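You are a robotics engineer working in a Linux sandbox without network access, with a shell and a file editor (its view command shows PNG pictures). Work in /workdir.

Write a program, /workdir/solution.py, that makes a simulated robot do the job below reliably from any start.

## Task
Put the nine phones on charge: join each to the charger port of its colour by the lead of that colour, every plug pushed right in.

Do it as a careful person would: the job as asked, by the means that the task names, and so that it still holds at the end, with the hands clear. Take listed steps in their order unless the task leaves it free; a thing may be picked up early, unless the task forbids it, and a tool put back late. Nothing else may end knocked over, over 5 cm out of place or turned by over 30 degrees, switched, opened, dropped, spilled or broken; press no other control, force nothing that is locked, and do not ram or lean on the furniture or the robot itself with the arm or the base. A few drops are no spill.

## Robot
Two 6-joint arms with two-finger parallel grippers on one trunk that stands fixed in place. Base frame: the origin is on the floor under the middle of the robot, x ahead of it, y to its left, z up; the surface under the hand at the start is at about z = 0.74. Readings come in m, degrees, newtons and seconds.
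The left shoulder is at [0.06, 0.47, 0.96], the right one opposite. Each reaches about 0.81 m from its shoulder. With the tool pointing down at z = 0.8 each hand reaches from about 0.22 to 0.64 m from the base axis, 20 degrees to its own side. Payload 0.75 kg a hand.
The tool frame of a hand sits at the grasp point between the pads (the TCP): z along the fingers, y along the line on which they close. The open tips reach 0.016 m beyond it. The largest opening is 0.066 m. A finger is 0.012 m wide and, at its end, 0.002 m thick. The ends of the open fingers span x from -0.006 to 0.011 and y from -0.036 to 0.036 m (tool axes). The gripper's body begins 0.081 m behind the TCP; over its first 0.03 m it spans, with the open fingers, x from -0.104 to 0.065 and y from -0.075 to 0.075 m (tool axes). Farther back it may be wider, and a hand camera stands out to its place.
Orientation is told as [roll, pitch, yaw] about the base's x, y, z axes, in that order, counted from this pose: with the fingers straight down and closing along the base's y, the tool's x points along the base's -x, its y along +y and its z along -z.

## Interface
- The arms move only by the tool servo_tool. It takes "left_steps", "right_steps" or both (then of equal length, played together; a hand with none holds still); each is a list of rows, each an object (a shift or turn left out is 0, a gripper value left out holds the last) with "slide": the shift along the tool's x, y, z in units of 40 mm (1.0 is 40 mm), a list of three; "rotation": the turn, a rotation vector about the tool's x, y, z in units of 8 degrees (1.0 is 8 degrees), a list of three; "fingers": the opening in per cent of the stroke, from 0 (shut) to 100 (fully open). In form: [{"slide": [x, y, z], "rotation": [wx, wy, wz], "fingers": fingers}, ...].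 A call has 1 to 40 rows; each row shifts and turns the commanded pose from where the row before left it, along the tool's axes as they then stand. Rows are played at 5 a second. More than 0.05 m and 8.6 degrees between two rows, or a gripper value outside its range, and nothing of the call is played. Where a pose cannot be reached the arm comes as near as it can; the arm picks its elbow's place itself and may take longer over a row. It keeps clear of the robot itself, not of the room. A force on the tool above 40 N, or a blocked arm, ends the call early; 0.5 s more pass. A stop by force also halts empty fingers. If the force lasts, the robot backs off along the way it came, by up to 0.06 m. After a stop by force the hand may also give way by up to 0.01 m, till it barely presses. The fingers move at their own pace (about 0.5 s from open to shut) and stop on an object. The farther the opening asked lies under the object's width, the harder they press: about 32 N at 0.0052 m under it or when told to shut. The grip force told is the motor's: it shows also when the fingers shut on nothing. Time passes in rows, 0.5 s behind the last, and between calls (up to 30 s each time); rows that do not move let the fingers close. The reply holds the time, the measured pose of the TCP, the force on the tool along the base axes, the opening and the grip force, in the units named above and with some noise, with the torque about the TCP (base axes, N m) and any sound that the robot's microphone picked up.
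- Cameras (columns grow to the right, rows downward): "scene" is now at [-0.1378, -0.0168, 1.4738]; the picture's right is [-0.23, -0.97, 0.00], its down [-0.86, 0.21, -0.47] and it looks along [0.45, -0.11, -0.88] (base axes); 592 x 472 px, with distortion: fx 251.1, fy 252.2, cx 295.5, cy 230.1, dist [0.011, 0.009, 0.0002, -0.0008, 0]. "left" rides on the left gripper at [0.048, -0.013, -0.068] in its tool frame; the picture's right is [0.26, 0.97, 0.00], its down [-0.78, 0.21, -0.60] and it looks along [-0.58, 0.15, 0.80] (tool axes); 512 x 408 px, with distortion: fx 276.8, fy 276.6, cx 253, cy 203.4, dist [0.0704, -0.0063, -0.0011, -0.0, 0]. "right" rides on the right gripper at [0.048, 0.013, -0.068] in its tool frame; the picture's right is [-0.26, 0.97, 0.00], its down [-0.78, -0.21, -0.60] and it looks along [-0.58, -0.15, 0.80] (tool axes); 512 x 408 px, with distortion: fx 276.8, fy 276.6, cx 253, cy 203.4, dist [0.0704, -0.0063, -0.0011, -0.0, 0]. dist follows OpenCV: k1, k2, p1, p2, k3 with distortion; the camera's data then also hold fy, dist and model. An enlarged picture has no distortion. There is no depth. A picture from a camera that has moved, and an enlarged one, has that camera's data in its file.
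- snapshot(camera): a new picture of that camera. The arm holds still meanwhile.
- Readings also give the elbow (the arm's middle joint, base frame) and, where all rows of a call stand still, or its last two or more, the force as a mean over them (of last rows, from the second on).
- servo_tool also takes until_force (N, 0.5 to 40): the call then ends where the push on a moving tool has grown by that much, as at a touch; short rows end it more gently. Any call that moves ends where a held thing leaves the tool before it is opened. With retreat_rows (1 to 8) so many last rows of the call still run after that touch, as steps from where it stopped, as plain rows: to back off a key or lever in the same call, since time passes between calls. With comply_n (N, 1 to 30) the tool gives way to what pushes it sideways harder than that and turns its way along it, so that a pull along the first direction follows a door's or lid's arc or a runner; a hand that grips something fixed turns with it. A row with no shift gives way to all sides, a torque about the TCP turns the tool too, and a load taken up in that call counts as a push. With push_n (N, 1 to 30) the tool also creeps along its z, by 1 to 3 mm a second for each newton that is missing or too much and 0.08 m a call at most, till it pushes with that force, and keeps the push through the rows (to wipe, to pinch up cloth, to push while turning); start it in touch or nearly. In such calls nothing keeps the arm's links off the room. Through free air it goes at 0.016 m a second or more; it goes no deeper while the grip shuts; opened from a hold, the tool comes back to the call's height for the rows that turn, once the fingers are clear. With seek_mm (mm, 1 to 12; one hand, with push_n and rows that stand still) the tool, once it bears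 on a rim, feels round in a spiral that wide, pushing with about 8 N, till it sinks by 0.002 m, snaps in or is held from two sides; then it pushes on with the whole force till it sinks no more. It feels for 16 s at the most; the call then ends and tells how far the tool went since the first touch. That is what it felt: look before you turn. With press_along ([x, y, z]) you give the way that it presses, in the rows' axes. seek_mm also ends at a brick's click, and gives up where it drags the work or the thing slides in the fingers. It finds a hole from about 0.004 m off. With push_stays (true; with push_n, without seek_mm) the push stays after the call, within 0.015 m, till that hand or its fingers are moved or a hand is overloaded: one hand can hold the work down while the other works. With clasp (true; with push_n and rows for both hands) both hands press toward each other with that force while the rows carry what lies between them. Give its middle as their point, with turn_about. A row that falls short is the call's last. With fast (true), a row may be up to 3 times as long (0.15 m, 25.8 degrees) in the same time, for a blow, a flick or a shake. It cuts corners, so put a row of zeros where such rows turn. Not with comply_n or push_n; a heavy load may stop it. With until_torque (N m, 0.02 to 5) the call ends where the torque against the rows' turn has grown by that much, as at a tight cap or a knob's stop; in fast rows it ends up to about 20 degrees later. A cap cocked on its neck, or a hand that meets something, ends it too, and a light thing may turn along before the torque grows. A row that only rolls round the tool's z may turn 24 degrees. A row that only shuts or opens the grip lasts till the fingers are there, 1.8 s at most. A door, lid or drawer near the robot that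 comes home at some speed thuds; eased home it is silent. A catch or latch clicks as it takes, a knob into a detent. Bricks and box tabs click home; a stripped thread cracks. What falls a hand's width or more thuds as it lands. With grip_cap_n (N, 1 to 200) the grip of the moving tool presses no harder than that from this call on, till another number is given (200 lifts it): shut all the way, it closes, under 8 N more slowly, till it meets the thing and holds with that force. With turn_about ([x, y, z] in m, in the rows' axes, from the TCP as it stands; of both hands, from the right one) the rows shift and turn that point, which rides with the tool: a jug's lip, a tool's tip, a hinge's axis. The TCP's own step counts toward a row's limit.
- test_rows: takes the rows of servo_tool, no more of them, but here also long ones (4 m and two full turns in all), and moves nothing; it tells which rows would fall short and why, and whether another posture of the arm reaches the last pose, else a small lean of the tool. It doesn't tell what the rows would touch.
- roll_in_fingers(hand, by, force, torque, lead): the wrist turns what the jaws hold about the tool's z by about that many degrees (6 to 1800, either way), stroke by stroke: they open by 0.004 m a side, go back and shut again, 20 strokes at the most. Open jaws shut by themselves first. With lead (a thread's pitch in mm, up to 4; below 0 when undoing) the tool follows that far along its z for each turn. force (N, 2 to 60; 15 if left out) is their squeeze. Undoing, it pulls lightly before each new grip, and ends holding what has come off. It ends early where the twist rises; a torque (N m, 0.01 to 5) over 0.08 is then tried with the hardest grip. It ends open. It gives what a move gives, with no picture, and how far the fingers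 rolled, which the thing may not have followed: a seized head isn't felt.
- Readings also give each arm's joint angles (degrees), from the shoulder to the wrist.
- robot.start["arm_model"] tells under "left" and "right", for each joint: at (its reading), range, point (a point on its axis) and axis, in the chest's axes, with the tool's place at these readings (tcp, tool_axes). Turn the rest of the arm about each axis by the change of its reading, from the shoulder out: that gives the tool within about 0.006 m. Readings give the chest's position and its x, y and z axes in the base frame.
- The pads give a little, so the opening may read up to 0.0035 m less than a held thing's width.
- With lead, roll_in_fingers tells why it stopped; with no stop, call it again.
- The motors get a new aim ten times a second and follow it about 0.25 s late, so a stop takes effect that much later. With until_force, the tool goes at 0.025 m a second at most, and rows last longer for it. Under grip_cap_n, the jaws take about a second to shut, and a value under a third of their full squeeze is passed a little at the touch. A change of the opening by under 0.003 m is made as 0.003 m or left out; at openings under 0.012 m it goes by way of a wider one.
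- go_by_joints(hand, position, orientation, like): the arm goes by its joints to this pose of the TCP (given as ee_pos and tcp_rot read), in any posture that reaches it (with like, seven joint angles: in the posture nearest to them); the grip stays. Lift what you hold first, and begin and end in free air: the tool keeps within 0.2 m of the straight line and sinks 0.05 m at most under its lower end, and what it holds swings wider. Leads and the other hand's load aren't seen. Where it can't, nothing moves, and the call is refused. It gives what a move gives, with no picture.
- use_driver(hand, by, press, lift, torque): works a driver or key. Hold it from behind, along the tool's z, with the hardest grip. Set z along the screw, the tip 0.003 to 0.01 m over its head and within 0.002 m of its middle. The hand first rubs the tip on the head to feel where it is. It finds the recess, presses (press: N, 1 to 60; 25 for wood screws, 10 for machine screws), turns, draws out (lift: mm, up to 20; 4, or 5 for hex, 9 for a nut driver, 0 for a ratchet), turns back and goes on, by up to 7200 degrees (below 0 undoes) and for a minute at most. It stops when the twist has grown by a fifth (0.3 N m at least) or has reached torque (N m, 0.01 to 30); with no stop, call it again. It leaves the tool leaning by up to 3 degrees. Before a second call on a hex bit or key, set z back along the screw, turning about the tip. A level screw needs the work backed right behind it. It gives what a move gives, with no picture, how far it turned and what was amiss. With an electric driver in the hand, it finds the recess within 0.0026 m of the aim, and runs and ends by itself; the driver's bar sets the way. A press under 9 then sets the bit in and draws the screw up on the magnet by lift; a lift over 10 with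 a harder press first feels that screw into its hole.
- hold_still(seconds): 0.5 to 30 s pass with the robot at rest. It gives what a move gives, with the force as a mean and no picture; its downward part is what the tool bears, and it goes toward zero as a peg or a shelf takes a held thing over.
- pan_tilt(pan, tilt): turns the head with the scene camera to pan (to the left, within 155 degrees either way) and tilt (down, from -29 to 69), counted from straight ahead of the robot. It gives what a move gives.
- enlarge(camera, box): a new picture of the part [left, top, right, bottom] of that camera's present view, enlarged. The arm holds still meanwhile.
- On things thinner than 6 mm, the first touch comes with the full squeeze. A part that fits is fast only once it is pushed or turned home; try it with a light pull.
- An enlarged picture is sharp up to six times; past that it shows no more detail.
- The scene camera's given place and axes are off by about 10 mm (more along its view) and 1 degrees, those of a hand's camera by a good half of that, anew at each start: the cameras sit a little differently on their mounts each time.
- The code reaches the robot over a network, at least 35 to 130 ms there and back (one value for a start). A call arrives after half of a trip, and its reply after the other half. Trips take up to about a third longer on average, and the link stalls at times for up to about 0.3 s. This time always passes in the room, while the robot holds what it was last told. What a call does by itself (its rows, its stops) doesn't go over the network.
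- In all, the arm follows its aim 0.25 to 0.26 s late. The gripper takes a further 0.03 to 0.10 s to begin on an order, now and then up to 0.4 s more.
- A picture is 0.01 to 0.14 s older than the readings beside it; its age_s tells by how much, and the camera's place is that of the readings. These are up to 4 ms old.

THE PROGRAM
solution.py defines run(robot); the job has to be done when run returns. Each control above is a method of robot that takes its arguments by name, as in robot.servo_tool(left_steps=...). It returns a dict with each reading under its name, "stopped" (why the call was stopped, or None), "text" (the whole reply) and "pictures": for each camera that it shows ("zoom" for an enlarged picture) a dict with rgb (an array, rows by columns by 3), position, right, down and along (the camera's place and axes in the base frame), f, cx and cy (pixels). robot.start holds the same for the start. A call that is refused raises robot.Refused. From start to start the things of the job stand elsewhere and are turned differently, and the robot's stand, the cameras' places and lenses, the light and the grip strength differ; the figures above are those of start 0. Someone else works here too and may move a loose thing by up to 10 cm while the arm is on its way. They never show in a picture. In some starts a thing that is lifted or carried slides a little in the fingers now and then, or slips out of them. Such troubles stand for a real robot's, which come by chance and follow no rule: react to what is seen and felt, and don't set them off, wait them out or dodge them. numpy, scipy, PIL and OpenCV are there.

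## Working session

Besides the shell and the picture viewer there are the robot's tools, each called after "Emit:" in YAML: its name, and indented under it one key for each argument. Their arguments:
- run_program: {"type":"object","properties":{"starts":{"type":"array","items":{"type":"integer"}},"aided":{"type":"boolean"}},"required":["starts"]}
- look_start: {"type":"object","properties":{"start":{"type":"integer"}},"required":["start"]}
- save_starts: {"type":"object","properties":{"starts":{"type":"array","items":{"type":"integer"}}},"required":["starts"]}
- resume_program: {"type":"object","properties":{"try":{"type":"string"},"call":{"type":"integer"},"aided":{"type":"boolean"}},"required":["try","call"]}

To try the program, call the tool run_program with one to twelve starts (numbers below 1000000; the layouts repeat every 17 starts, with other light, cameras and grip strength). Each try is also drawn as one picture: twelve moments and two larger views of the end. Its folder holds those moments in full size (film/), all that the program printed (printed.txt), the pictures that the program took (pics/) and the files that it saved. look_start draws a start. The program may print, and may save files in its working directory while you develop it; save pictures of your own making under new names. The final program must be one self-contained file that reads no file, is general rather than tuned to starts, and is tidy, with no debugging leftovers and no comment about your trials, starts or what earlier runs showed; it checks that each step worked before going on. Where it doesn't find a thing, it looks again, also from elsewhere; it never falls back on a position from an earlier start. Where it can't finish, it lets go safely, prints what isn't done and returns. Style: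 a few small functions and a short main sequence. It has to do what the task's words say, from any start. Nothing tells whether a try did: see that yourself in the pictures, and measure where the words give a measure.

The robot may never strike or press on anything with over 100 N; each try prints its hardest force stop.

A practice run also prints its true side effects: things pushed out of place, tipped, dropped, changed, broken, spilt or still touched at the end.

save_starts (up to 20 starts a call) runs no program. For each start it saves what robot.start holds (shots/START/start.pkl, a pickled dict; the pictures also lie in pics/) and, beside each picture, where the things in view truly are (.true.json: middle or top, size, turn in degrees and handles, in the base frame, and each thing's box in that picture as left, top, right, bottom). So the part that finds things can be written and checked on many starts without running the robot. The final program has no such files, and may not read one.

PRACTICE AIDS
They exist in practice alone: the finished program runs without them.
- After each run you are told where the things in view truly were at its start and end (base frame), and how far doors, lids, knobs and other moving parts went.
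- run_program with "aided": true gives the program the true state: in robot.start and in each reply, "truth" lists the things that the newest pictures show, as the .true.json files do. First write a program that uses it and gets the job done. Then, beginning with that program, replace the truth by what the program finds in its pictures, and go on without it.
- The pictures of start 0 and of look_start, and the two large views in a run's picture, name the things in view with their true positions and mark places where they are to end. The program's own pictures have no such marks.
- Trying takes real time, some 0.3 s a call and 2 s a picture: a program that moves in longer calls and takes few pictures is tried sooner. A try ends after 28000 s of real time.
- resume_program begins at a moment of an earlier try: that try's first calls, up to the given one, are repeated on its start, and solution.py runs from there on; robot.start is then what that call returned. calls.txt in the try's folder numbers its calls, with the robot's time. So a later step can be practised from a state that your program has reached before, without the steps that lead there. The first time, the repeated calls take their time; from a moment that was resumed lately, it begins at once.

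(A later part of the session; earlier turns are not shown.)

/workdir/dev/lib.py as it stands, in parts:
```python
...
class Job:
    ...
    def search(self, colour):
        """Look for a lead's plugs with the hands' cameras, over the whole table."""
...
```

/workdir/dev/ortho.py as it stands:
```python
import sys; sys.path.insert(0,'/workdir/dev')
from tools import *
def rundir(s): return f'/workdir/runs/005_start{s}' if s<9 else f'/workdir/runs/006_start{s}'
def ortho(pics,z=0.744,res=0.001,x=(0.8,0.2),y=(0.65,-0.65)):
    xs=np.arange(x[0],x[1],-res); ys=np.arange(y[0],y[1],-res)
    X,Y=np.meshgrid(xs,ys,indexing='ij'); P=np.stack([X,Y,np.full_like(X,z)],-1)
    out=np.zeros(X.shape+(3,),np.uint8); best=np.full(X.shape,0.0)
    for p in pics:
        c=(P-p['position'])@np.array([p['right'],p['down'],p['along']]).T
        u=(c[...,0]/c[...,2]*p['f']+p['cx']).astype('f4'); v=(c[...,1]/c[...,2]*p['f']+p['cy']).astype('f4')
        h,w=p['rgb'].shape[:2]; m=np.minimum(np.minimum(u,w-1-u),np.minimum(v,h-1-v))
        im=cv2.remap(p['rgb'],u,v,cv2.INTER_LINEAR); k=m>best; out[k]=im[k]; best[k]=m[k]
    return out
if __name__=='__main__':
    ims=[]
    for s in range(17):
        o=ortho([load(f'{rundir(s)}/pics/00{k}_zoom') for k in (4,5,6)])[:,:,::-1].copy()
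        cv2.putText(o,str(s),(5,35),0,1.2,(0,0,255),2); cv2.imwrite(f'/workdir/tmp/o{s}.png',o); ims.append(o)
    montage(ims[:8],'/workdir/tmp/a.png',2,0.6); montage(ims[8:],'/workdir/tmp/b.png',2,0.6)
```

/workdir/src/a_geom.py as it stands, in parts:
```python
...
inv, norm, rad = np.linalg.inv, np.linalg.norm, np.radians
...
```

```bash
cd /workdir/dev && cat a26.py; cat a35.py; cat a36.py; python a26.py 028 | head -90
```

```text
import sys,re,glob,numpy as np
np.set_printoptions(precision=1,suppress=True,linewidth=200)
vec=lambda s:np.array(s.split(),float)
for d in sorted(sum([glob.glob('/workdir/runs/%s_start*'%r) for r in sys.argv[1:]],[])):
    print('==',d[-12:])
    side=None;pecks=[];cur=[];col=''
    for l in open(d+'/log.txt'):
        if 'JOIN' in l: col=l.split()[3]
        m=re.search(r'pick (left|right) (-?\d+)',l)
        if m: side=m[1][0]+m[2]
        m=re.search(r'held [\d.]+ \[(.*?)\] ([\d.]+)',l)
        if m: kind='L' if float(m[2])>.013 else 's'
        m=re.search(r' port [\d.]+ [\d.]+ \[(.*?)\]',l)
        if m: port=vec(m[1])
        m=re.search(r'gap \S+ \[(.*?)\]',l)
        if m: gap=vec(m[1])
        m=re.search(r'press (\d+) \[(.*?)\]',l)
        if m: cur.append(vec(m[2]))
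        if 'MISSED' in l: pecks.append('m%s'%cur[0]+'>%.1f'%cur[-1][0]); cur=[]
        m=re.search(r' IN \[(.*?)\]',l)
        if m:
            v=vec(m[1]); n=9 if kind=='L' else 6.5
            print('%-6s %s %s vis %4.1f seat %4.1f'%(col,kind,side,port[0],v[0]-n),'lat',v[1:],'first',cur[0],' '.join(pecks[:3]))
            pecks=[];cur=[]
import sys,re,glob,numpy as np
np.set_printoptions(precision=2,suppress=True,linewidth=200)
vec=lambda s:np.array(s.split(),float)
R=[]
for d in sorted(sum([glob.glob('/workdir/runs/%s_start*'%r) for r in sys.argv[1:]],[])):
    cur=[];pend=[]
    for l in open(d+'/log.txt'):
        m=re.search(r'pick (left|right) (-?\d+)',l)
        if m: sign=1 if m[1]=='left' else -1
        m=re.search(r'held [\d.]+ \[(.*?)\] ([\d.]+)',l)
        if m: large=float(m[2])>.013; n=0
        m=re.search(r'gap (\S+) \[(.*?)\]',l)
        if m: gap=vec(m[2]); target=-float(m[1])
        m=re.search(r'press (\d+) \[(.*?)\]',l)
        if m: cur.append(vec(m[2]))
        m=re.search(r' IN \[(.*?)\]',l)
        if m or 'MISSED' in l:
            contact=vec(m[1])[0]-(9 if large else 6.5) if m else cur[0][0]
            if n<3 and abs(contact)<7 and (m or '(0, 0)' in l): R.append([large,target-contact,bool(m),sign*gap[1],gap[2],sign*cur[0][1],cur[0][2]])
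            cur=[]; n+=1
R=np.array(R)
for large in (1,0):
    print('large' if large else 'small','overshoot, n, ok, touch y z, first y z, sd')
    for lo,hi in ((-9,-2),(-2,-1),(-1,-.4),(-.4,.2),(.2,1),(1,2.5),(2.5,3.5),(3.5,9)):
        S=R[(R[:,0]==large)&(R[:,1]>=lo)&(R[:,1]<hi)]
        if len(S): print('  ',lo,hi,len(S),S[:,2:].mean(0),S[:,3:].std(0))
import sys,re,glob,numpy as np,cv2
np.set_printoptions(precision=2,suppress=True,linewidth=200)
vec=lambda s:np.array(s.split(),float)
R=[]
for d in sorted(sum([glob.glob('/workdir/runs/%s_start*'%r) for r in sys.argv[1:]],[])):
    cur=[];pend=[]
    for l in open(d+'/log.txt'):
        m=re.search(r'pick (left|right) (-?\d+)',l)
        if m: sign=1 if m[1]=='left' else -1
        m=re.search(r'held [\d.]+ \[(.*?)\] ([\d.]+)',l)
        if m: large=float(m[2])>.013; n=0
        m=re.search(r'gap (\S+) \[(.*?)\]',l)
        if m: gap=vec(m[2]); target=-float(m[1])
        m=re.search(r'press (\d+) \[(.*?)\]',l)
        if m: cur.append(vec(m[2]))
        m=re.search(r' IN \[(.*?)\]',l)
        if m or 'MISSED' in l:
            contact=vec(m[1])[0]-(9 if large else 6.5) if m else cur[0][0]
            p=cur[0]
            if abs(contact)<7: R.append([large,target-contact,bool(m),sign*p[1]-.13*contact,p[2]+.33*contact,sign,contact])
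            cur=[]; n+=1
R=np.array(R)
im=np.full((640,1280,3),255,np.uint8)
for k,large in enumerate((1,0)):
    o=np.array([320+640*k,320])
    for g in range(-4,5):
        cv2.line(im,(o[0]+g*70,20),(o[0]+g*70,620),(0,0,0) if g==0 else (220,220,220),1); cv2.line(im,(o[0]-300,320+g*70),(o[0]+300,320+g*70),(0,0,0) if g==0 else (220,220,220),1)
    for r in R[R[:,0]==large]:
        if max(abs(r[3]),abs(r[4]))<4.4: cv2.circle(im,(int(o[0]+r[3]*70),int(320-r[4]*70)),5,(0,160,0) if r[2] else (0,0,255),-1 if r[1]<1 else 1,cv2.LINE_AA)
    S=R[(R[:,0]==large)&(R[:,2]==1)&(R[:,1]<1)]; print(large,S[:,3:5].mean(0),S[:,3:5].std(0))
cv2.imwrite('/workdir/tmp/a.png',im)
== /028_start50
red    L l30 vis  0.8 seat  1.7 lat [ 1.1 -0.7] first [ 1.9 -0.6 -1.1] m[ 1.4  2.7 -2.3]>1.4 m[ 1.2 -1.9  0.2]>1.3
red    s l30 vis -0.1 seat  1.8 lat [-0.  1.] first [ 2.3  0.3 -0.9] m[ 1.8 -1.2 -0.8]>2.1 m[ 1.9 -1.1 -0.9]>2.2
blue   L r10 vis  0.2 seat  1.0 lat [ 0.1 -0.4] first [ 0.8 -1.8 -1.6] 
blue   s r30 vis -0.2 seat  0.3 lat [0.3 0.1] first [ 0.7  0.6 -0. ] m[ 0.5  1.3 -0.2]>1.0 m[-0.1  1.7 -0.7]>0.3
yellow L l30 vis  0.8 seat -85.1 lat [-47.5  -7.7] first [ 2.6 -0.7 -0.8] m[ 2.2 -3.   3.2]>2.2 m[ 2.  -2.3  1.4]>2.0
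yellow L r30 vis  0.2 seat  0.8 lat [ 0.3 -0.5] first [ 2.4 -0.3 -0.4] 
yellow s r30 vis -0.5 seat  0.3 lat [-0.3  0.1] first [ 0.5  1.8 -0.1] 
green  L r20 vis  0.7 seat  1.7 lat [-0.3 -1.2] first [ 3.  -0.6 -0.9] 
green  s r30 vis -0.3 seat  0.6 lat [0.5 0.6] first [ 0.9  0.9 -0.3] 
pink   L r10 vis  1.0 seat  1.0 lat [-0. -0.] first [1.6 1.1 1.2] 
pink   s r30 vis -0.1 seat  0.2 lat [0.1 0.9] first [ 0.5  1.6 -0.3] 
orange L r35 vis  0.4 seat  1.3 lat [ 0.1 -1.4] first [ 3.3 -0.3 -1.6] 
orange s r30 vis -0.2 seat  0.9 lat [-0.1  0.8] first [ 1.4  0.5 -1. ] 
teal   L r30 vis  0.9 seat  2.1 lat [ 0.5 -0.5] first [ 3.9 -0.3 -0.1] 
teal   s r30 vis  0.1 seat  2.5 lat [0.4 1.7] first [2.2 0.1 0.2] 
white  L r20 vis  1.7 seat  2.1 lat [-0.1 -0.9] first [ 3.4  0.3 -1.1] 
white  s r30 vis  0.2 seat  2.3 lat [0.  0.7] first [ 2.6  0.2 -0.5] 
purple L r30 vis  0.4 seat  2.7 lat [-0.2 -0.6] first [ 3.4 -0.5 -1. ] 
purple s r30 vis  0.2 seat  2.8 lat [0.1 0.7] first [ 3.2 -0.2 -0.9] 
== /028_start53
red    L l10 vis  0.6 seat  1.9 lat [ 0.  -1.4] first [1.8 2.  0.4] 
red    s l25 vis  0.8 seat  2.2 lat [-0.2  1.2] first [ 2.3 -1.1 -1. ] 
blue   L l30 vis  0.2 seat  1.7 lat [ 0.2 -0.7] first [ 2.1  1.3 -0.4] 
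blue   s l25 vis  0.5 seat  2.0 lat [-0.5 -1.6] first [ 1.9  0.  -1.7] m[ 2.  -1.9 -0.3]>2.2
yellow L l30 vis  0.1 seat  1.4 lat [ 0.2 -0.7] first [ 3.1 -0.1 -0.9] 
yellow s l30 vis -0.0 seat  1.4 lat [-0.1  0.8] first [ 1.4  0.  -0.2] 
green  L r20 vis  0.8 seat  2.6 lat [-0.2 -1.5] first [ 4.2 -1.1 -1.6] m[ 2.3 -2.3 -3.2]>2.3
green  s l30 vis -0.3 seat  1.5 lat [-0.1  1.8] first [ 1.8 -0.5 -0.3] m[ 2.  -1.1  0.5]>2.6 m[ 1.7 -2.1  0.7]>2.4
pink   L r30 vis  0.9 seat  1.7 lat [-0.2 -0.2] first [1.8 0.2 1.6] 
pink   s r30 vis  0.1 seat  1.3 lat [-0.4 -0.5] first [ 1.4  0.1 -0.1] 
orange L l40 vis -0.2 seat  0.7 lat [-0.3 -0.4] first [ 2.2 -0.5 -0.5] 
orange s r30 vis  0.0 seat  1.3 lat [ 0.3 -0.6] first [ 1.9  0.2 -1.2] 
teal   L r10 vis  0.9 seat  2.1 lat [-0.6 -1.4] first [ 3.6 -0.8 -1.4] m[2.4 1.4 0.8]>2.6 m[ 2.5 -0.2  0.8]>2.8 m[ 2.4 -0.6  3.6]>2.4
teal   s r30 vis  0.1 seat  2.0 lat [-0.7  0.3] first [ 2.  -1.1 -0.4] 
white  L r25 vis  0.7 seat  1.9 lat [-0.1 -0.7] first [ 3.4  0.1 -0.8] 
white  s r30 vis -0.2 seat  1.9 lat [-0.  -0.7] first [ 2.7  0.7 -0.8] m[ 2.3  0.7 -1.1]>2.7 m[ 2.2  0.8 -0.7]>2.8
purple L r30 vis  0.7 seat  1.8 lat [-0.2 -0.7] first [ 2.6  0.  -0.2] 
purple s r30 vis  0.3 seat  1.6 lat [-0.1  1.4] first [ 2.4  0.8 -0.9] 
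== /028_start54
red    L l30 vis  0.6 seat  1.3 lat [0.1 0.3] first [3.3 0.1 0.1] 
red    s l25 vis  0.2 seat  1.8 lat [-0.2  2.3] first [ 2.2 -0.4  0.3] 
blue   L l30 vis  1.1 seat  2.2 lat [ 0.4 -0.1] first [ 1.8  1.5 -0.1] 
blue   s l25 vis  0.3 seat  2.0 lat [0.5 1.9] first [ 2.5 -0.7 -0.1] m[ 2.6 -1.3 -0.1]>2.9
yellow L l10 vis  1.7 seat  3.2 lat [ 0.1 -0.7] first [ 4.7 -0.3 -0.4] m[ 3.3 -1.8  1. ]>3.4 m[ 3.1 -2.3  1.5]>3.2
yellow L l10 vis  1.9 seat  2.8 lat [ 0.6 -1. ] first [ 5.2  0.6 -0.9] 
yellow s l30 vis  0.5 seat  2.2 lat [0.2 2.6] first [ 2.5 -0.   0.7] 
green  L l30 vis  2.0 seat  3.8 lat [ 0.5 -0.3] first [ 4.5 -0.4 -0.2] m[ 3.3 -2.1  1.9]>3.3
green  s l30 vis  0.7 seat  2.7 lat [0.2 0.8] first [ 3.2 -0.7  0.3] m[2.5 2.8 0.3]>2.8
pink   L l30 vis  2.3 seat  3.3 lat [0.6 0.2] first [ 4.8 -0.6  0.3] 
pink   s l30 vis  1.6 seat  3.4 lat [0.2 2.3] first [ 3.2 -0.2  0. ] 
orange L l30 vis  1.6 seat  4.3 lat [ 0.5 -0. ] first [5.2 0.9 1. ] m[ 4.  -2.9  4.5]>4.0 m[ 4.3 -1.1  2.8]>4.3
orange s r35 vis  1.1 seat  3.1 lat [-0.7  0.3] first [3.  0.4 0.1] 
teal   L r30 vis  1.0 seat  2.3 lat [-0.9 -0.7] first [ 3.8 -0.9 -0.8] 
teal   s r30 vis  0.7 seat  3.2 lat [-1.3  0.2] first [ 3.8 -0.4 -0.4] 
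white  L r30 vis  0.6 seat  1.3 lat [-0.8  0.3] first [ 2.6 -0.2  0.1] 
white  s r30 vis  0.1 seat  1.1 lat [-0.8  0.2] first [2. 1. 0.] m[2.  0.8 0.2]>2.5 m[1.5 1.9 0.3]>1.8 m[2.1 0.8 0. ]>2.5
purple L r10 vis  0.3 seat  1.3 lat [-0.7 -1. ] first [ 2.8  0.1 -0.9] 
purple s r30 vis -0.0 seat  1.2 lat [-0.5  0.7] first [ 1.7  1.  -0.6] m[ 2.2  0.4 -0.3]>2.8
== /028_start63
red    L l30 vis  0.1 seat  1.0 lat [ 0.2 -0.7] first [ 2.4 -0.2 -0.8] 
red    s l20 vis  0.6 seat  2.0 lat [0.6 1.3] first [2.2 0.3 0.2] 
blue   L l30 vis  0.2 seat  2.2 lat [ 0.9 -1.1] first [ 3.5  0.2 -0.9] 
blue   s l20 vis  1.1 seat  2.8 lat [ 0.8 -0. ] first [ 3.   1.  -0.9] m[2.8 2.8 1. ]>3.0 m[ 2.8 -0.4  1. ]>3.0 m[2.6 0.1 0.9]>2.9
yellow L l10 vis  2.2 seat  4.0 lat [ 1.1 -2. ] first [ 4.3  1.3 -0.9] m[ 3.7 -0.7  0.2]>3.9 m[ 3.7  1.3 -0.1]>3.9 m[3.7 2.6 0.4]>3.9
yellow s l25 vis  1.1 seat  3.1 lat [0.7 0.8] first [ 3.   0.1 -0.6] 
green  L l30 vis  1.3 seat  3.6 lat [ 0.9 -0.9] first [4.2 1.3 0.1] 
green  s l25 vis  1.1 seat  3.6 lat [1.1 0.2] first [ 4.2  1.5 -0.7] 
pink   L l30 vis  1.9 seat  4.0 lat [ 1.2 -0.6] first [ 3.8 -0.4  1. ] m[3.7 0.8 0.7]>4.0 m[ 3.7 -0.3  1.2]>3.9
pink   s l30 vis  1.8 seat  4.0 lat [ 0.8 -0.5] first [ 4.6  0.3 -1.4] m[ 4.1 -0.2  1.2]>4.5
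orange L l20 vis  3.3 seat  5.1 lat [ 1.3 -2.8] first [ 4.9  3.4 -1.8] m[5.  1.6 0.1]>5.3 m[ 5.1 -0.2  2.2]>5.2 m[ 5.   2.8 -0.1]>5.2
orange s l30 vis  1.7 seat  3.8 lat [0.9 0.5] first [ 3.6  1.  -0.2] m[ 3.9 -0.   1.7]>4.2
teal   L r30 vis  1.6 seat  3.1 lat [-0. -1.] first [ 4.3  0.3 -1.2] m[ 6.2  4.3 -2.1]>6.2 m[5.5 2.1 0.7]>5.5 m[5.3 2.2 0.8]>5.6
teal   L r30 vis  1.6 seat  2.9 lat [-0.3  0.5] first [4.4 0.8 0.3] 
teal   s r30 vis  0.7 seat  3.6 lat [-0.1 -0.7] first [ 4.1 -0.2 -0.6] 
white  L r30 vis  1.4 seat  1.9 lat [-0.3 -0.3] first [ 2.7 -1.  -0.3] 
white  s r30 vis  0.3 seat  2.6 lat [0.4 1.5] first [3.5 0.5 0. ] 
purple L r25 vis  0.4 seat  2.4 lat [-0.1 -0. ] first [ 3.6 -0.4  0.2] 
purple s r30 vis -0.0 seat  2.0 lat [-0.1  2. ] first [ 2.6  0.4 -0. ] 
```

```bash
cd /workdir/dev && python a35.py 028 029; python a35.py 028; grep -A70 "JOIN yellow" ../runs/028_start53/log.txt | cut -c1-150 | head -80
```

```text
large overshoot, n, ok, touch y z, first y z, sd
   -9 -2 19 [ 0.21 -0.24 -0.01  0.87  0.86] [0.58 1.   1.61 1.32]
   -2 -1 11 [ 0.64 -0.53 -0.03 -0.53  0.07] [0.89 1.18 1.08 1.12]
   -1 -0.4 13 [0.62 0.16 0.25 0.18 0.24] [1.32 1.59 1.53 1.72]
   -0.4 0.2 10 [ 0.9  -0.13 -0.12  0.4  -0.47] [0.53 0.99 0.89 0.96]
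   0.2 1 9 [ 0.89 -0.42 -0.74 -0.24 -0.5 ] [0.78 1.67 0.97 0.84]
   1 2.5 16 [ 0.75 -1.32  0.05 -1.3   0.25] [0.73 0.71 0.65 0.7 ]
   2.5 3.5 8 [ 1.   -1.2  -0.2  -1.2  -0.03] [0.83 1.07 0.51 0.84]
small overshoot, n, ok, touch y z, first y z, sd
   -9 -2 6 [ 0.67 -0.02 -0.42  0.45 -0.01] [0.92 1.41 0.59 1.1 ]
   -2 -1 11 [ 0.64 -0.28 -0.28  0.01  0.12] [0.49 0.47 0.99 0.62]
   -1 -0.4 18 [ 0.56 -0.53 -0.34 -0.3  -0.27] [0.61 0.49 0.98 0.6 ]
   -0.4 0.2 10 [ 0.6  -0.81 -0.26 -0.78 -0.28] [0.65 0.61 0.76 0.56]
   0.2 1 4 [ 1.   -0.46 -0.53 -0.64 -0.75] [0.28 0.59 0.3  0.34]
   1 2.5 6 [ 0.5  -1.8   0.75 -1.94  0.61] [1.27 1.94 1.3  1.99]
   2.5 3.5 15 [ 0.33 -2.46 -0.09 -2.54 -0.12] [0.59 0.67 0.56 0.67]
   3.5 9 89 [ 0.12 -3.2  -1.26 -3.4  -1.52] [1.13 1.57 1.18 1.71]
large overshoot, n, ok, touch y z, first y z, sd
   -9 -2 19 [ 0.21 -0.24 -0.01  0.87  0.86] [0.58 1.   1.61 1.32]
   -2 -1 11 [ 0.64 -0.53 -0.03 -0.53  0.07] [0.89 1.18 1.08 1.12]
   -1 -0.4 13 [0.62 0.16 0.25 0.18 0.24] [1.32 1.59 1.53 1.72]
   -0.4 0.2 10 [ 0.9  -0.13 -0.12  0.4  -0.47] [0.53 0.99 0.89 0.96]
   0.2 1 8 [ 0.88 -0.37 -0.75 -0.17 -0.54] [0.82 1.77 1.   0.88]
small overshoot, n, ok, touch y z, first y z, sd
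   -9 -2 6 [ 0.67 -0.02 -0.42  0.45 -0.01] [0.92 1.41 0.59 1.1 ]
   -2 -1 11 [ 0.64 -0.28 -0.28  0.01  0.12] [0.49 0.47 0.99 0.62]
   -1 -0.4 18 [ 0.56 -0.53 -0.34 -0.3  -0.27] [0.61 0.49 0.98 0.6 ]
   -0.4 0.2 10 [ 0.6  -0.81 -0.26 -0.78 -0.28] [0.65 0.61 0.76 0.56]
   0.2 1 4 [ 1.   -0.46 -0.53 -0.64 -0.75] [0.28 0.59 0.3  0.34]
   1 2.5 5 [ 0.6  -1.26 -0.11 -1.39 -0.28] [0.42 0.31 0.45 0.22]
312 === JOIN yellow 367.2 278.6
319 locate yellow {'large': (array([-37.11, 378.14]), 6), 'small': (array([-35.13, 336.04]), 6)}
322    fit 1.0 [ 1.96  0.93 -1.67 -0.02  0.18  1.18]
322    spot 0.93 [ 2.87  2.98 -1.67]
322   pick left 30 [-34.2  381.09 -18.65] [-0.03  0.18  6.38]
324    fit 1.0 [-0.38 -0.27  0.19 -0.    0.67  0.05]
328    at grip [ 2.74  1.65 -0.35 -0.39  0.18 -0.63] [1.9, -1.2, 2.8]
336    held 1.0 [ 0.82  0.03 -0.83  0.05 -0.31 -0.03] 0.0149
338    port 1.0 0.93 [ 0.29  0.21 -0.02  0.07  0.02 -0.01] nose [-24.2   -4.67  -3.1 ]
340    port 1.0 0.93 [ 0.08  0.   -0.09  0.05  0.02 -0.  ] nose [-12.08  -4.24  -0.81]
344      gap 3 [-5.06 -2.12 -1.2 ]
345      gap 0.5 [-4.15 -0.72 -1.  ]
346      gap -1.5 [ 1.13 -1.17 -0.76]
347      gap -1.5 [ 1.49 -0.44 -0.62]
348      gap -1.5 [ 1.51 -0.41 -0.45]
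349    press 5 [ 3.12 -0.11 -0.95] [-12.3, 10.3, 3.8] 0
350    press 9 [ 4.1  -0.08 -1.12] [-15.9, 10.7, 5.6] 0
351    press 13 [ 5.88  0.4  -1.09] [-17.9, 8.7, 3.4] 0
352    press 17 [ 6.76  0.2  -1.31] [-19.3, 6.7, 3.8] 0
353   TEXT 411.2 heard: snap
353    press 21 [10.93  0.78 -1.11] [-19.8, 6.3, -0.6] 1
354    IN [10.44  0.19 -0.71]
357    fit 1.0 [-0.22  0.32  0.35 -0.2   0.5  -0.42]
361 locate yellow {'small': (array([-60.97, -26.83]), -36)}
364    fit 1.0 [ 0.36  0.33 -0.43 -0.6  -0.05 -1.75]
364    spot 0.89 [-0.6  -3.06 -0.43]
364   pick left 30 [-61.61 -29.89 -18.16] [ -0.6    0.15 -38.56]
366    fit 0.99 [-0.22 -0.41  0.45  0.1   0.53  0.04]
368    at grip [-1.16 -0.32  0.66  0.1  -0.23  0.02] [-1.1, 1.4, 3.0]
373    held 1.0 [ 0.85 -0.05  1.04 -0.02 -0.1   0.06] 0.0109
375    port 0.61 0.92 [ 0.5   0.26  0.15 -0.01 -0.02  0.  ] nose [-23.87  -1.47  -2.98]
377    port 1.0 1.0 [-0.04 -0.4  -0.08  0.04 -0.06  0.02] nose [-11.77  -2.97   0.05]
381      gap 3 [-4.34 -0.75 -1.01]
382      gap 0.5 [-1.9  -2.91  0.25]
383      gap -1.5 [-0.33 -1.19 -0.87]
384      gap -1.5 [-0.06 -1.44 -0.65]
385      gap -1.5 [-0.12  0.   -0.75]
386    press 5 [ 1.38  0.01 -0.19] [-8.6, 6.9, 1.3] 0
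387    press 9 [ 2.62 -0.01 -0.19] [-10.4, 4.1, 0.9] 0
388    press 13 [ 3.84 -0.29 -1.21] [-19.0, 9.5, 0.9] 0
389    press 17 [ 4.37 -0.07 -1.24] [-20.8, 9.5, 1.9] 0
390   TEXT 449.3 heard: snap
390    press 21 [8.53 0.45 0.34] [-23.6, 8.3, 0.2] 1
391    IN [ 7.86 -0.05  0.78]
394    fit 0.99 [-0.39  0.04 -0.45  0.04  0.45  0.3 ]
394 === JOIN green 453.1 278.6
401 locate green {'large': (array([ 134.71, -397.72]), 12), 'small': (array([ 140.71, -437.94]), 12)}
404    fit 1.0 [ 3.97 -0.23 -5.03  0.3   0.2  -1.27]
404    spot 0.89 [ 2.92 -0.33 -5.03]
404   pick right 20 [ 137.63 -398.04  -22.01] [ 0.28  0.23 11.06]
406    fit 0.99 [-0.02  0.01  0.33 -0.22  0.01 -0.09]
408    at grip [-0.84  0.15  0.1   0.04 -0.03  0.24] [1.2, -0.6, 3.2]
416    held 0.98 [ 0.38 -0.07  0.48  0.    0.16  0.15] 0.0149
418    port 1.0 0.92 [ 0.75  0.03 -1.66  0.   -0.03  0.01] nose [-23.38   6.74   1.13]
420    port 1.0 0.93 [ 0.81 -0.2  -0.5  -0.02 -0.06  0.  ] nose [-11.42   2.14  -0.35]
424      gap 3 [-1.56 -0.3  -2.04]
425      gap 0.5 [0.75 2.88 2.98]
426      gap -1.5 [-0.89 -6.14 -7.93]
427      gap -1.5 [ 0.98 -2.67 -4.02]
428      gap -1.5 [ 1.11 -2.56 -3.77]
429    press 5 [ 2.27 -2.29 -3.23] [-13.6, -14.8, 2.1] 0
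430 MISSED (0, 0)
432      gap 3 [-3.83  1.1  -0.86]
433      gap 0.5 [-0.55  2.61  0.2 ]
434      gap -1.5 [ 1.46 -1.63 -2.91]
435      gap -1.5 [ 1.42 -0.7  -1.8 ]
436      gap -1.5 [ 1.52 -0.7  -1.5 ]
437    press 5 [ 4.15 -1.09 -1.58] [-11.7, -12.6, 2.1] 0
438    press 9 [ 5.68 -0.83 -1.31] [-15.1, -11.8, 2.4] 0
439    press 13 [ 6.76 -0.68 -1.72] [-22.2, -18.2, 4.8] 0
440    press 17 [ 7.54 -0.98 -1.83] [-20.7, -12.4, 4.3] 0
```

View /workdir/tmp/a.png

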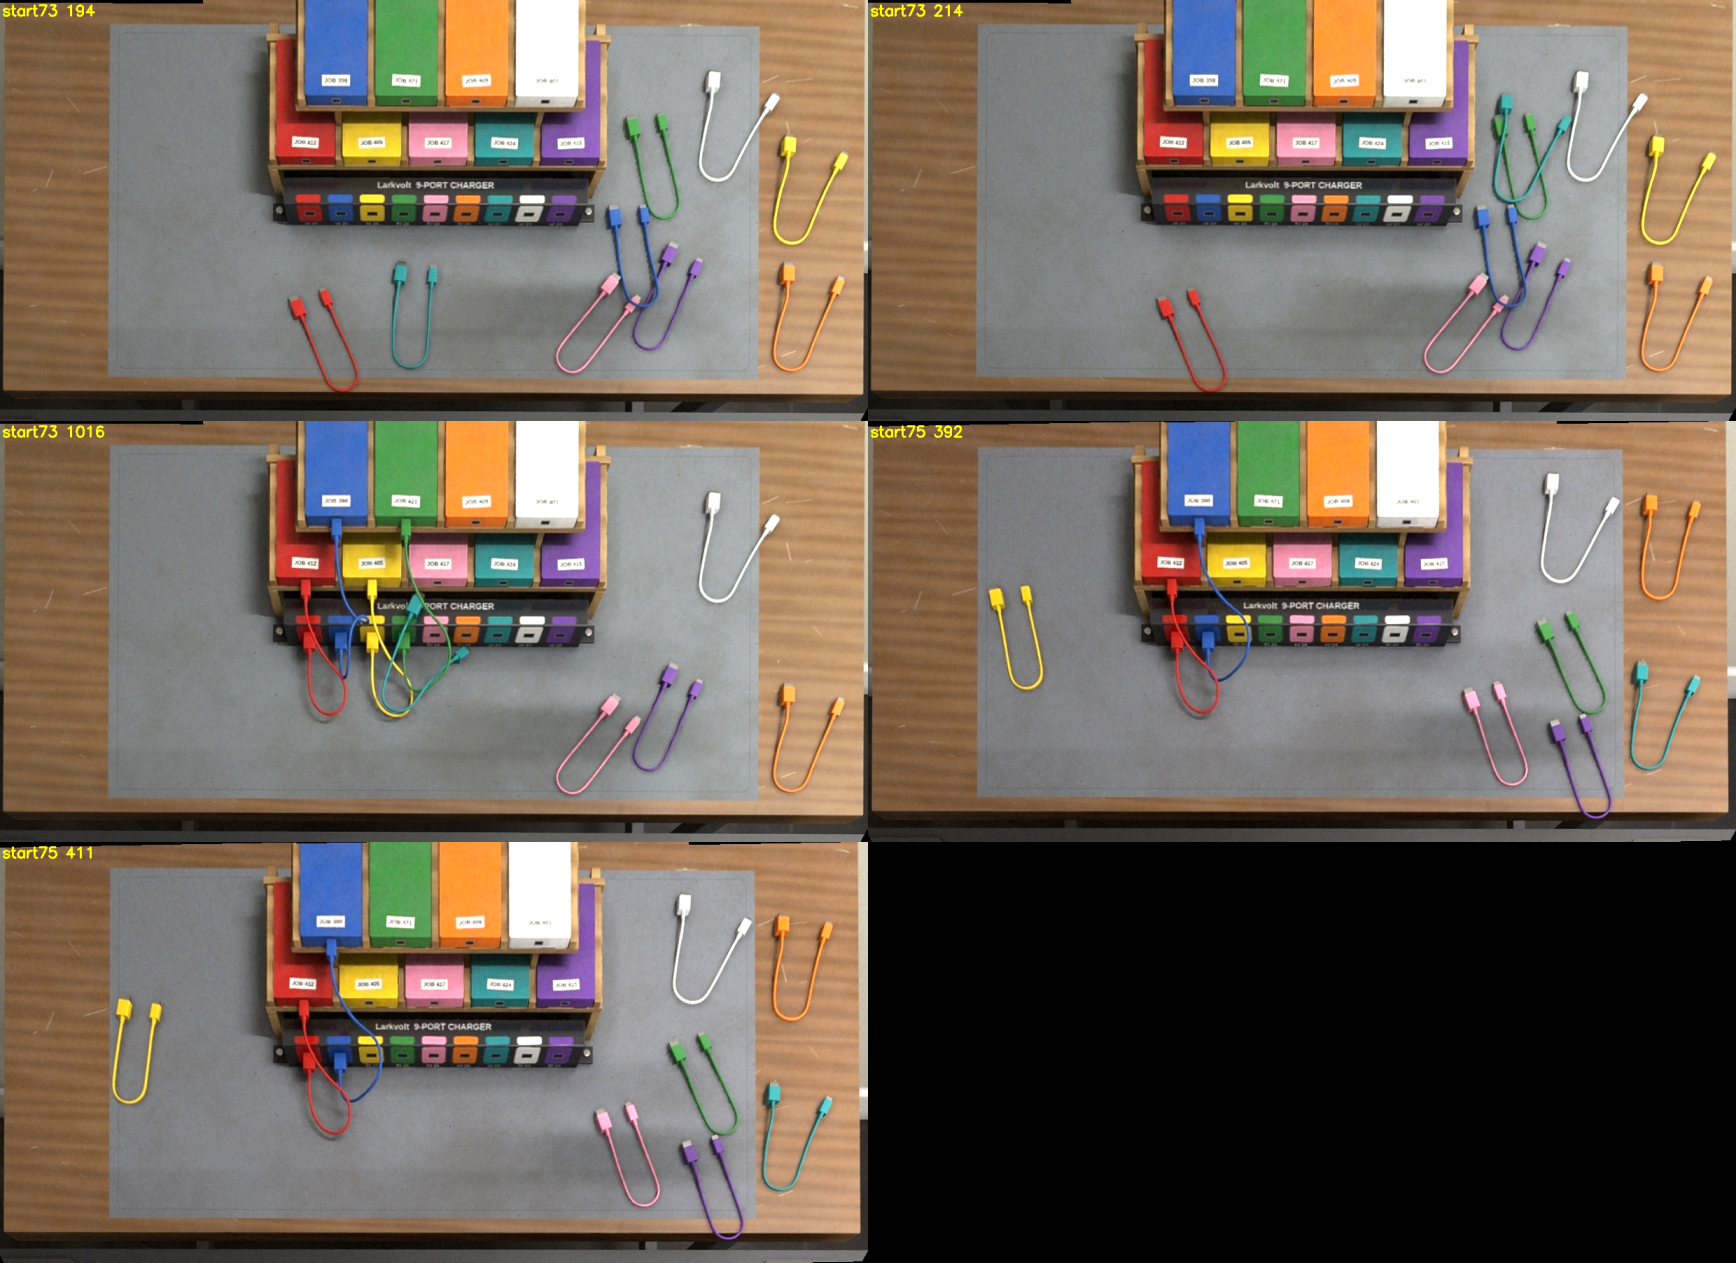

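```bash
cd /workdir && grep -E "relay|locate|pick|TROUBLE" runs/029_start68/log.txt | head -14 | cut -c1-170; grep -E "relay|locate" runs/029_start73/log.txt | head -24 | cut -c1-170; cat runs/02[89]_start*/log.txt | grep -E "press [0-9]+ .* 1$" | awk '{print $3}' | sort -n | uniq -c; cat dev/sv.py
```

```text
53 locate white {'large': (array([-100.52,   21.48]), 30), 'small': (array([-79.4 , -15.04]), 30)}
53 relay white True 1.8 large [ 0.18 -0.47]
56   pick right 25 [-98.88  26.17 -18.59] [-0.7   0.51 32.15]
73 locate white {'large': (array([ 186.89, -468.86]), 6), 'small': (array([ 168.6 , -573.96]), -30)}
76 locate yellow {'large': (array([-82.05, 392.  ]), 0), 'small': (array([-86.07, 349.  ]), 0)}
76 relay yellow True 13.8 large [-0.06  0.04]
79 TROUBLE the yellow large plug is not where it was
89 locate yellow {'large': (array([-82.05, 392.  ]), 0), 'small': (array([-86.07, 349.  ]), 0)}
89 relay yellow True 15.9 large [-0.06  0.04]
92 TROUBLE the yellow large plug is not where it was
102 locate yellow {'large': (array([-82.05, 392.  ]), 0), 'small': (array([-86.07, 349.  ]), 0)}
102 relay yellow True 16.4 small [-0.09  0.03]
105 TROUBLE the yellow small plug is not where it was
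115 locate yellow {'large': (array([-82.05, 392.  ]), 0), 'small': (array([-86.07, 349.  ]), 0)}
55 locate white {'large': (array([-52.05,  82.  ]), 0), 'small': (array([-57.07,  39.  ]), 0)}
55 relay white True 1.6 large [ 0.21 -0.39]
75 locate white {'large': (array([ 212.89, -402.14]), -6), 'small': (array([ 181.03, -489.83]), -36)}
78 locate yellow {'large': (array([-85.52, 434.53]), -30), 'small': (array([-109.4 ,  398.04]), -30)}
78 relay yellow True 14.9 large [-0.09  0.06]
100 locate yellow {'large': (array([-92.29,  60.72]), -12), 'small': (array([-123.4 ,  -14.96]), -30)}
100 relay yellow True 4.0 large [ 0.12 -0.49]
120 locate yellow {'large': (array([ 119.89, -508.14]), -6), 'small': (array([  96.07, -584.04]), -24)}
126 locate orange {'large': (array([178.  , 311.45]), 24), 'small': (array([190.07, 270.04]), 24)}
126 relay orange True 12.9 large [-0.06  0.04]
146 locate orange {'large': (array([-60.05,  44.  ]), 0), 'small': (array([-64.93, -56.04]), -24)}
146 relay orange True 6.1 large [-0.06 -0.49]
168 locate orange {'large': (array([ -63.05, -506.  ]), 0), 'small': (array([ -82.93, -580.04]), -24)}
174 locate teal {'large': (array([ 82.71, 470.28]), 12), 'small': (array([ 89.71, 428.06]), 12)}
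174 relay teal True 12.7 large [-0.06  0.04]
194 locate teal {'large': (array([-62.29,  44.72]), -12), 'small': (array([-65.13,  -0.04]), -6)}
194 relay teal True 9.4 large [ 0.18 -0.28]
214 locate teal {'large': (array([ 180.95, -293.  ]), 0), 'small': (array([ 150.6 , -379.96]), -30)}
220 locate red {'large': (array([-111.  ,  197.45]), 24), 'small': (array([-97.93, 157.04]), 24)}
282 locate red {'small': (array([-67.36,  45.62]), -48)}
382 locate blue {'large': (array([  17.89, -257.86]), 6), 'small': (array([  20.87, -299.96]), 6)}
382 relay blue False 2.9 large [-0.06  0.04]
402 locate blue {'large': (array([-64.11,  44.86]), -6), 'small': (array([-91.4 , -38.96]), -30)}
443 locate blue {'small': (array([-61.36,   3.62]), -48)}
     14 17
     90 21
      9 25
"""sv.py run idx... : centre scene tiles of surveys (nearest before given calls), cropped to the station front"""
import sys, pickle, cv2, numpy as np, glob
from tools import montage
ims=[]; opts=dict(a.split('=') for a in sys.argv[1:] if '=' in a)
for a in sys.argv[1:]:
    if '=' in a: continue
    if '_' in a:
        run=glob.glob('/workdir/runs/'+a+'*')[0]; log=pickle.load(open(run+'/log.pkl','rb'))['log']; S=[e for e in log if e['tag']=='survey']; continue
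    e=min(S,key=lambda e:abs(e['call']-int(a))); im=cv2.imdecode(e['rgb'],1)
    if opts.get('full')!='1': im=im[130:540,330:910]
    im=np.clip(im*1.2,0,255).astype('u1'); cv2.putText(im,run[-7:]+' %d'%e['call'],(3,22),0,.7,(0,255,255),2); ims.append(im)
montage(ims,'/workdir/tmp/a.png',int(opts.get('cols',3)),float(opts.get('scale',1)))
```

```bash
cd /workdir && cat > dev/a37.py <<'E'
import sys,re,glob,numpy as np
from collections import defaultdict
R=defaultdict(list)
for d in sorted(sum([glob.glob('/workdir/runs/%s_start*'%r) for r in sys.argv[1:]],[])):
    for l in open(d+'/log.txt'):
        m=re.search(r'press (\d+) \[.*?\] \[(.*?)\] (\d)',l)
        if m: R[int(m[1])].append(np.linalg.norm(np.array(m[2].split(','),float)))
for k in sorted(R): print(k,len(R[k]),np.percentile(R[k],[10,50,90,100]).round(1))
E
python dev/a37.py 028 029; grep -B12 -A6 "STOPPED" runs/029_start74/log.txt | cut -c1-170 | head -24; cat dev/mock.py
```

```text
5 381 [ 7.1 11.7 17.8 26.5]
9 215 [11.9 17.8 23.5 30.1]
13 208 [14.7 20.6 26.5 30.9]
17 117 [18.8 23.8 28.1 33. ]
21 101 [20.4 24.4 29.7 33.3]
25 10 [24.3 25.8 32.3 35.2]
1183      gap 3 [-4.07 -1.9   2.15]
1184      gap 0.5 [-3.66 -2.47  2.26]
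1185      gap -1.5 [-3.29 -2.99  1.66]
1186      gap -1.5 [-3.25 -3.08  1.54]
1187      gap -1.5 [-3.04 -2.88 -0.81]
1188    press 5 [-2.71 -3.11 -1.92] [-3.7, -5.2, 5.0] 0
1189    press 9 [-1.65 -1.83 -1.62] [-17.9, 8.9, -0.4] 0
1190    press 13 [-0.23 -1.45 -1.57] [-23.9, 11.9, 0.0] 0
1191    press 17 [-0.14 -1.63 -1.8 ] [-29.6, 13.0, -0.6] 0
1192    press 21 [ 0.16 -1.68 -1.8 ] [-22.4, 5.0, 1.5] 0
1193    press 25 [ 1.41 -1.71 -1.31] [-27.6, 5.4, 0.2] 0
1194   TEXT 1234.9 heard: snap | stopped in row 2 (left hand): the force on the tool passed its limit at 40 N (the readings are from after the stop); the commanded pose i
1194 STOPPED stopped in row 2 (left hand): the force on the tool passed its limit at 40 N (the readings are from after the stop); the commanded pose is now the measured o
1195 TROUBLE the left arm was stopped
1197   TEXT 1238.8 heard: pop
1202 === JOIN green 1248.4 1129.9
1205 locate green {'small': (array([-25.56, -39.07]), -18)}
1208    fit 0.99 [ 0.76  1.29 -1.32  1.86 10.51  2.8 ]
1208    spot 0.81 [-0.84 -0.88 -1.32]
--
1826    press 21 [4.83 0.08 1.4 ] [-29.1, -12.4, 1.5] 1
1827    IN [4.32 0.07 1.45]
1830    fit 0.97 [-1.09  0.23  0.22  0.04 -0.68 -0.13]
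1830 === JOIN white 1631.0 1874.3
"""kinematic mock of the whole job on the saved surveys"""
import sys, pickle, json, time
import lib; from lib import *
from tools import load
from ortho import rundir
np.set_printoptions(precision=2,suppress=True,linewidth=200)
VERB='-v' in sys.argv
def test(s, seed=0):
    rng=np.random.default_rng(s+100*seed); out=[]
    lib.say=lambda *a: (out.append(' '.join(map(str,a))), VERB and print(*a))
    start=pickle.load(open(f'/workdir/shots/{s}/start.pkl','rb'))
    class R: Refused=KeyError
    R.start=start
    shots=[load(f'{rundir(s)}/pics/00{k}_zoom') for k in (4,5,6)]
    c=Camera(None,'scene',shots[1]); c.balance(Picture(shots[1],camera_pose(shots[1]),c.grey),grid(np.arange(.3,.42,.004),np.arange(-.2,.2,.004),TABLE))
    S=Scene.__new__(Scene); S.tile=lambda y: Picture(shots[TILES.index(y)],camera_pose(shots[TILES.index(y)]),c.grey)
    S.station=find_station([S.tile(y) for y in TILES],(.3,-.5),(.7,.5))[1]; S.survey(set())
    P={k:S.plugs(k,[LARGE,SMALL]) for k in range(9)}
    truth={t['name']:t for t in json.load(open(f'/workdir/shots/{s}/pics/000_scene.true.json'))['things']}
    d=np.median([np.array(truth[NAMES[k]+' large plug']['centre'])-apply(S.station@P[k][LARGE],LARGE.middle) for k in range(9) if NAMES[k]+' large plug' in truth and LARGE in P[k]],0)
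    station=frame(S.station[:3,3]+d*[1,1,0])
    S.survey=lambda *a: None; S.shows_right_of=lambda *a: True; R.hold_still=lambda **k: None; S.plugs=lambda k,kinds: {a:b for a,b in P[k].items() if a in kinds}
    st=dict(t=0,room=1,relays=0,ins=[])
    def play(self,path,opening=None):
        st['t']+=.2*len(self.rows(path))+.65
        for q in path:
            T=self.chain.forward(q-self.lead(0))[0]
            r=min(clearance(apply(inv(self.station)@T,GRIPPER[np.abs(GRIPPER[:,1])>.02]),STATION),clearance(apply(T,GRIPPER),FOOT)) if self.station is not None else 1
            if r<st['room']: st['room']=r; st['where']=out[-1:] 
        self.aim=path[-1]; self.q=self.goal
        if opening is not None: self.width=opening if opening else st['kind'].width-.0012
    if not hasattr(Arm,'read0'): Arm.read0=Arm.read
    Arm.read=lambda self,r: r and self.read0(r)
    Hand.play=play; Hand.learn=lambda *a:None; Hand.anchor=lambda *a:None
    Hand.fingers=lambda self,o:(play(self,[self.aim]*5,o))
    Hand.look=lambda *a:None
    def spot(self,colour,kind,guess): st['kind']=kind; st['colour']=colour; return self.station@P[colour][kind]
    Hand.spot=spot; lib.fit_plug=lambda pic,c,k,pose,*a,**kw:(pose,1); Hand.measure=lambda s,c,k,p,sp:(p,1)
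    Hand.sight_port=lambda self,c,port,*a: port
    def paint(k,x,y):
        S.leads[S.leads==k]=-1; m=np.zeros(S.leads.shape,np.uint8)
        pts=S.view.index([[x+.005,y,0],[x-.135,y,0],[x-.135,y-.04,0],[x-.02,y-.075,0]])[:,::-1].astype(np.int32)
        cv2.polylines(m,[pts],False,1,4); S.leads[m>0]=k
    def set_down(self,place,old=SETDOWN):
        kind,k=self.kind,st['colour']; old(self,place); st['relays']+=1
        x,y=place[:2,3]
        if (k,LARGE) in J.seats: P[k][SMALL]=place; return
        y+=SPAN*(kind is SMALL); P[k]={LARGE:lying(LARGE,x,y),SMALL:lying(SMALL,x-.025,y-.07)@frame(turn=-.5*Z)}; paint(k,x,y)
    Hand.set_down=set_down
    def press(self,port,aim):
        for f in FORCES[:5]: self.push(self.pose_for(port,8*X),X,f)
        k=st['colour']; y=port_place(k,LARGE)[1,3]
        lean=np.degrees(np.arctan2(self.pose[0,2],-self.pose[2,2])); st['ins'].append('%s%d/%d'%(self.side[0],round(lean),self.aside(k)))
        if self.kind is LARGE: P[k][SMALL]=lying(SMALL,-.065,y-.08-self.aside(k)*MM*.9)@frame(turn=-.75*Z)
        S.leads[S.leads==k]=-1
        return True
    Hand.press=press
    J=Job.__new__(Job); J.left,J.right=J.hands=[Hand(R,x) for x in ('left','right')]
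    J.seats,J.known,J.snags,J.scene,J.patience={},{},Counter(),S,40
    for h in J.hands: h.station=station.copy(); h.chain.offsets=rad(rng.normal(size=6)*[.4,.4,.4,3,1.5,2.5]); h.park()
    t0=time.time()
    J.attempt(J.sort_leads)
    for k in range(9): J.attempt(J.join,k)
    print(s,station[:2,3],'seated',len(J.seats),'relays',st['relays'],'t %d cpu %d room %.0f'%(st['t'],time.time()-t0,st['room']*1e3),' '.join(st['ins']))
    print('    ',' | '.join(o[6:] for o in out if o.startswith('relay')), [o for o in out if 'TROUB' in o][:3], '')
SETDOWN=Hand.set_down
for s in [int(a) for a in sys.argv[1:] if a[0]!='-'] or range(17): test(s)
```

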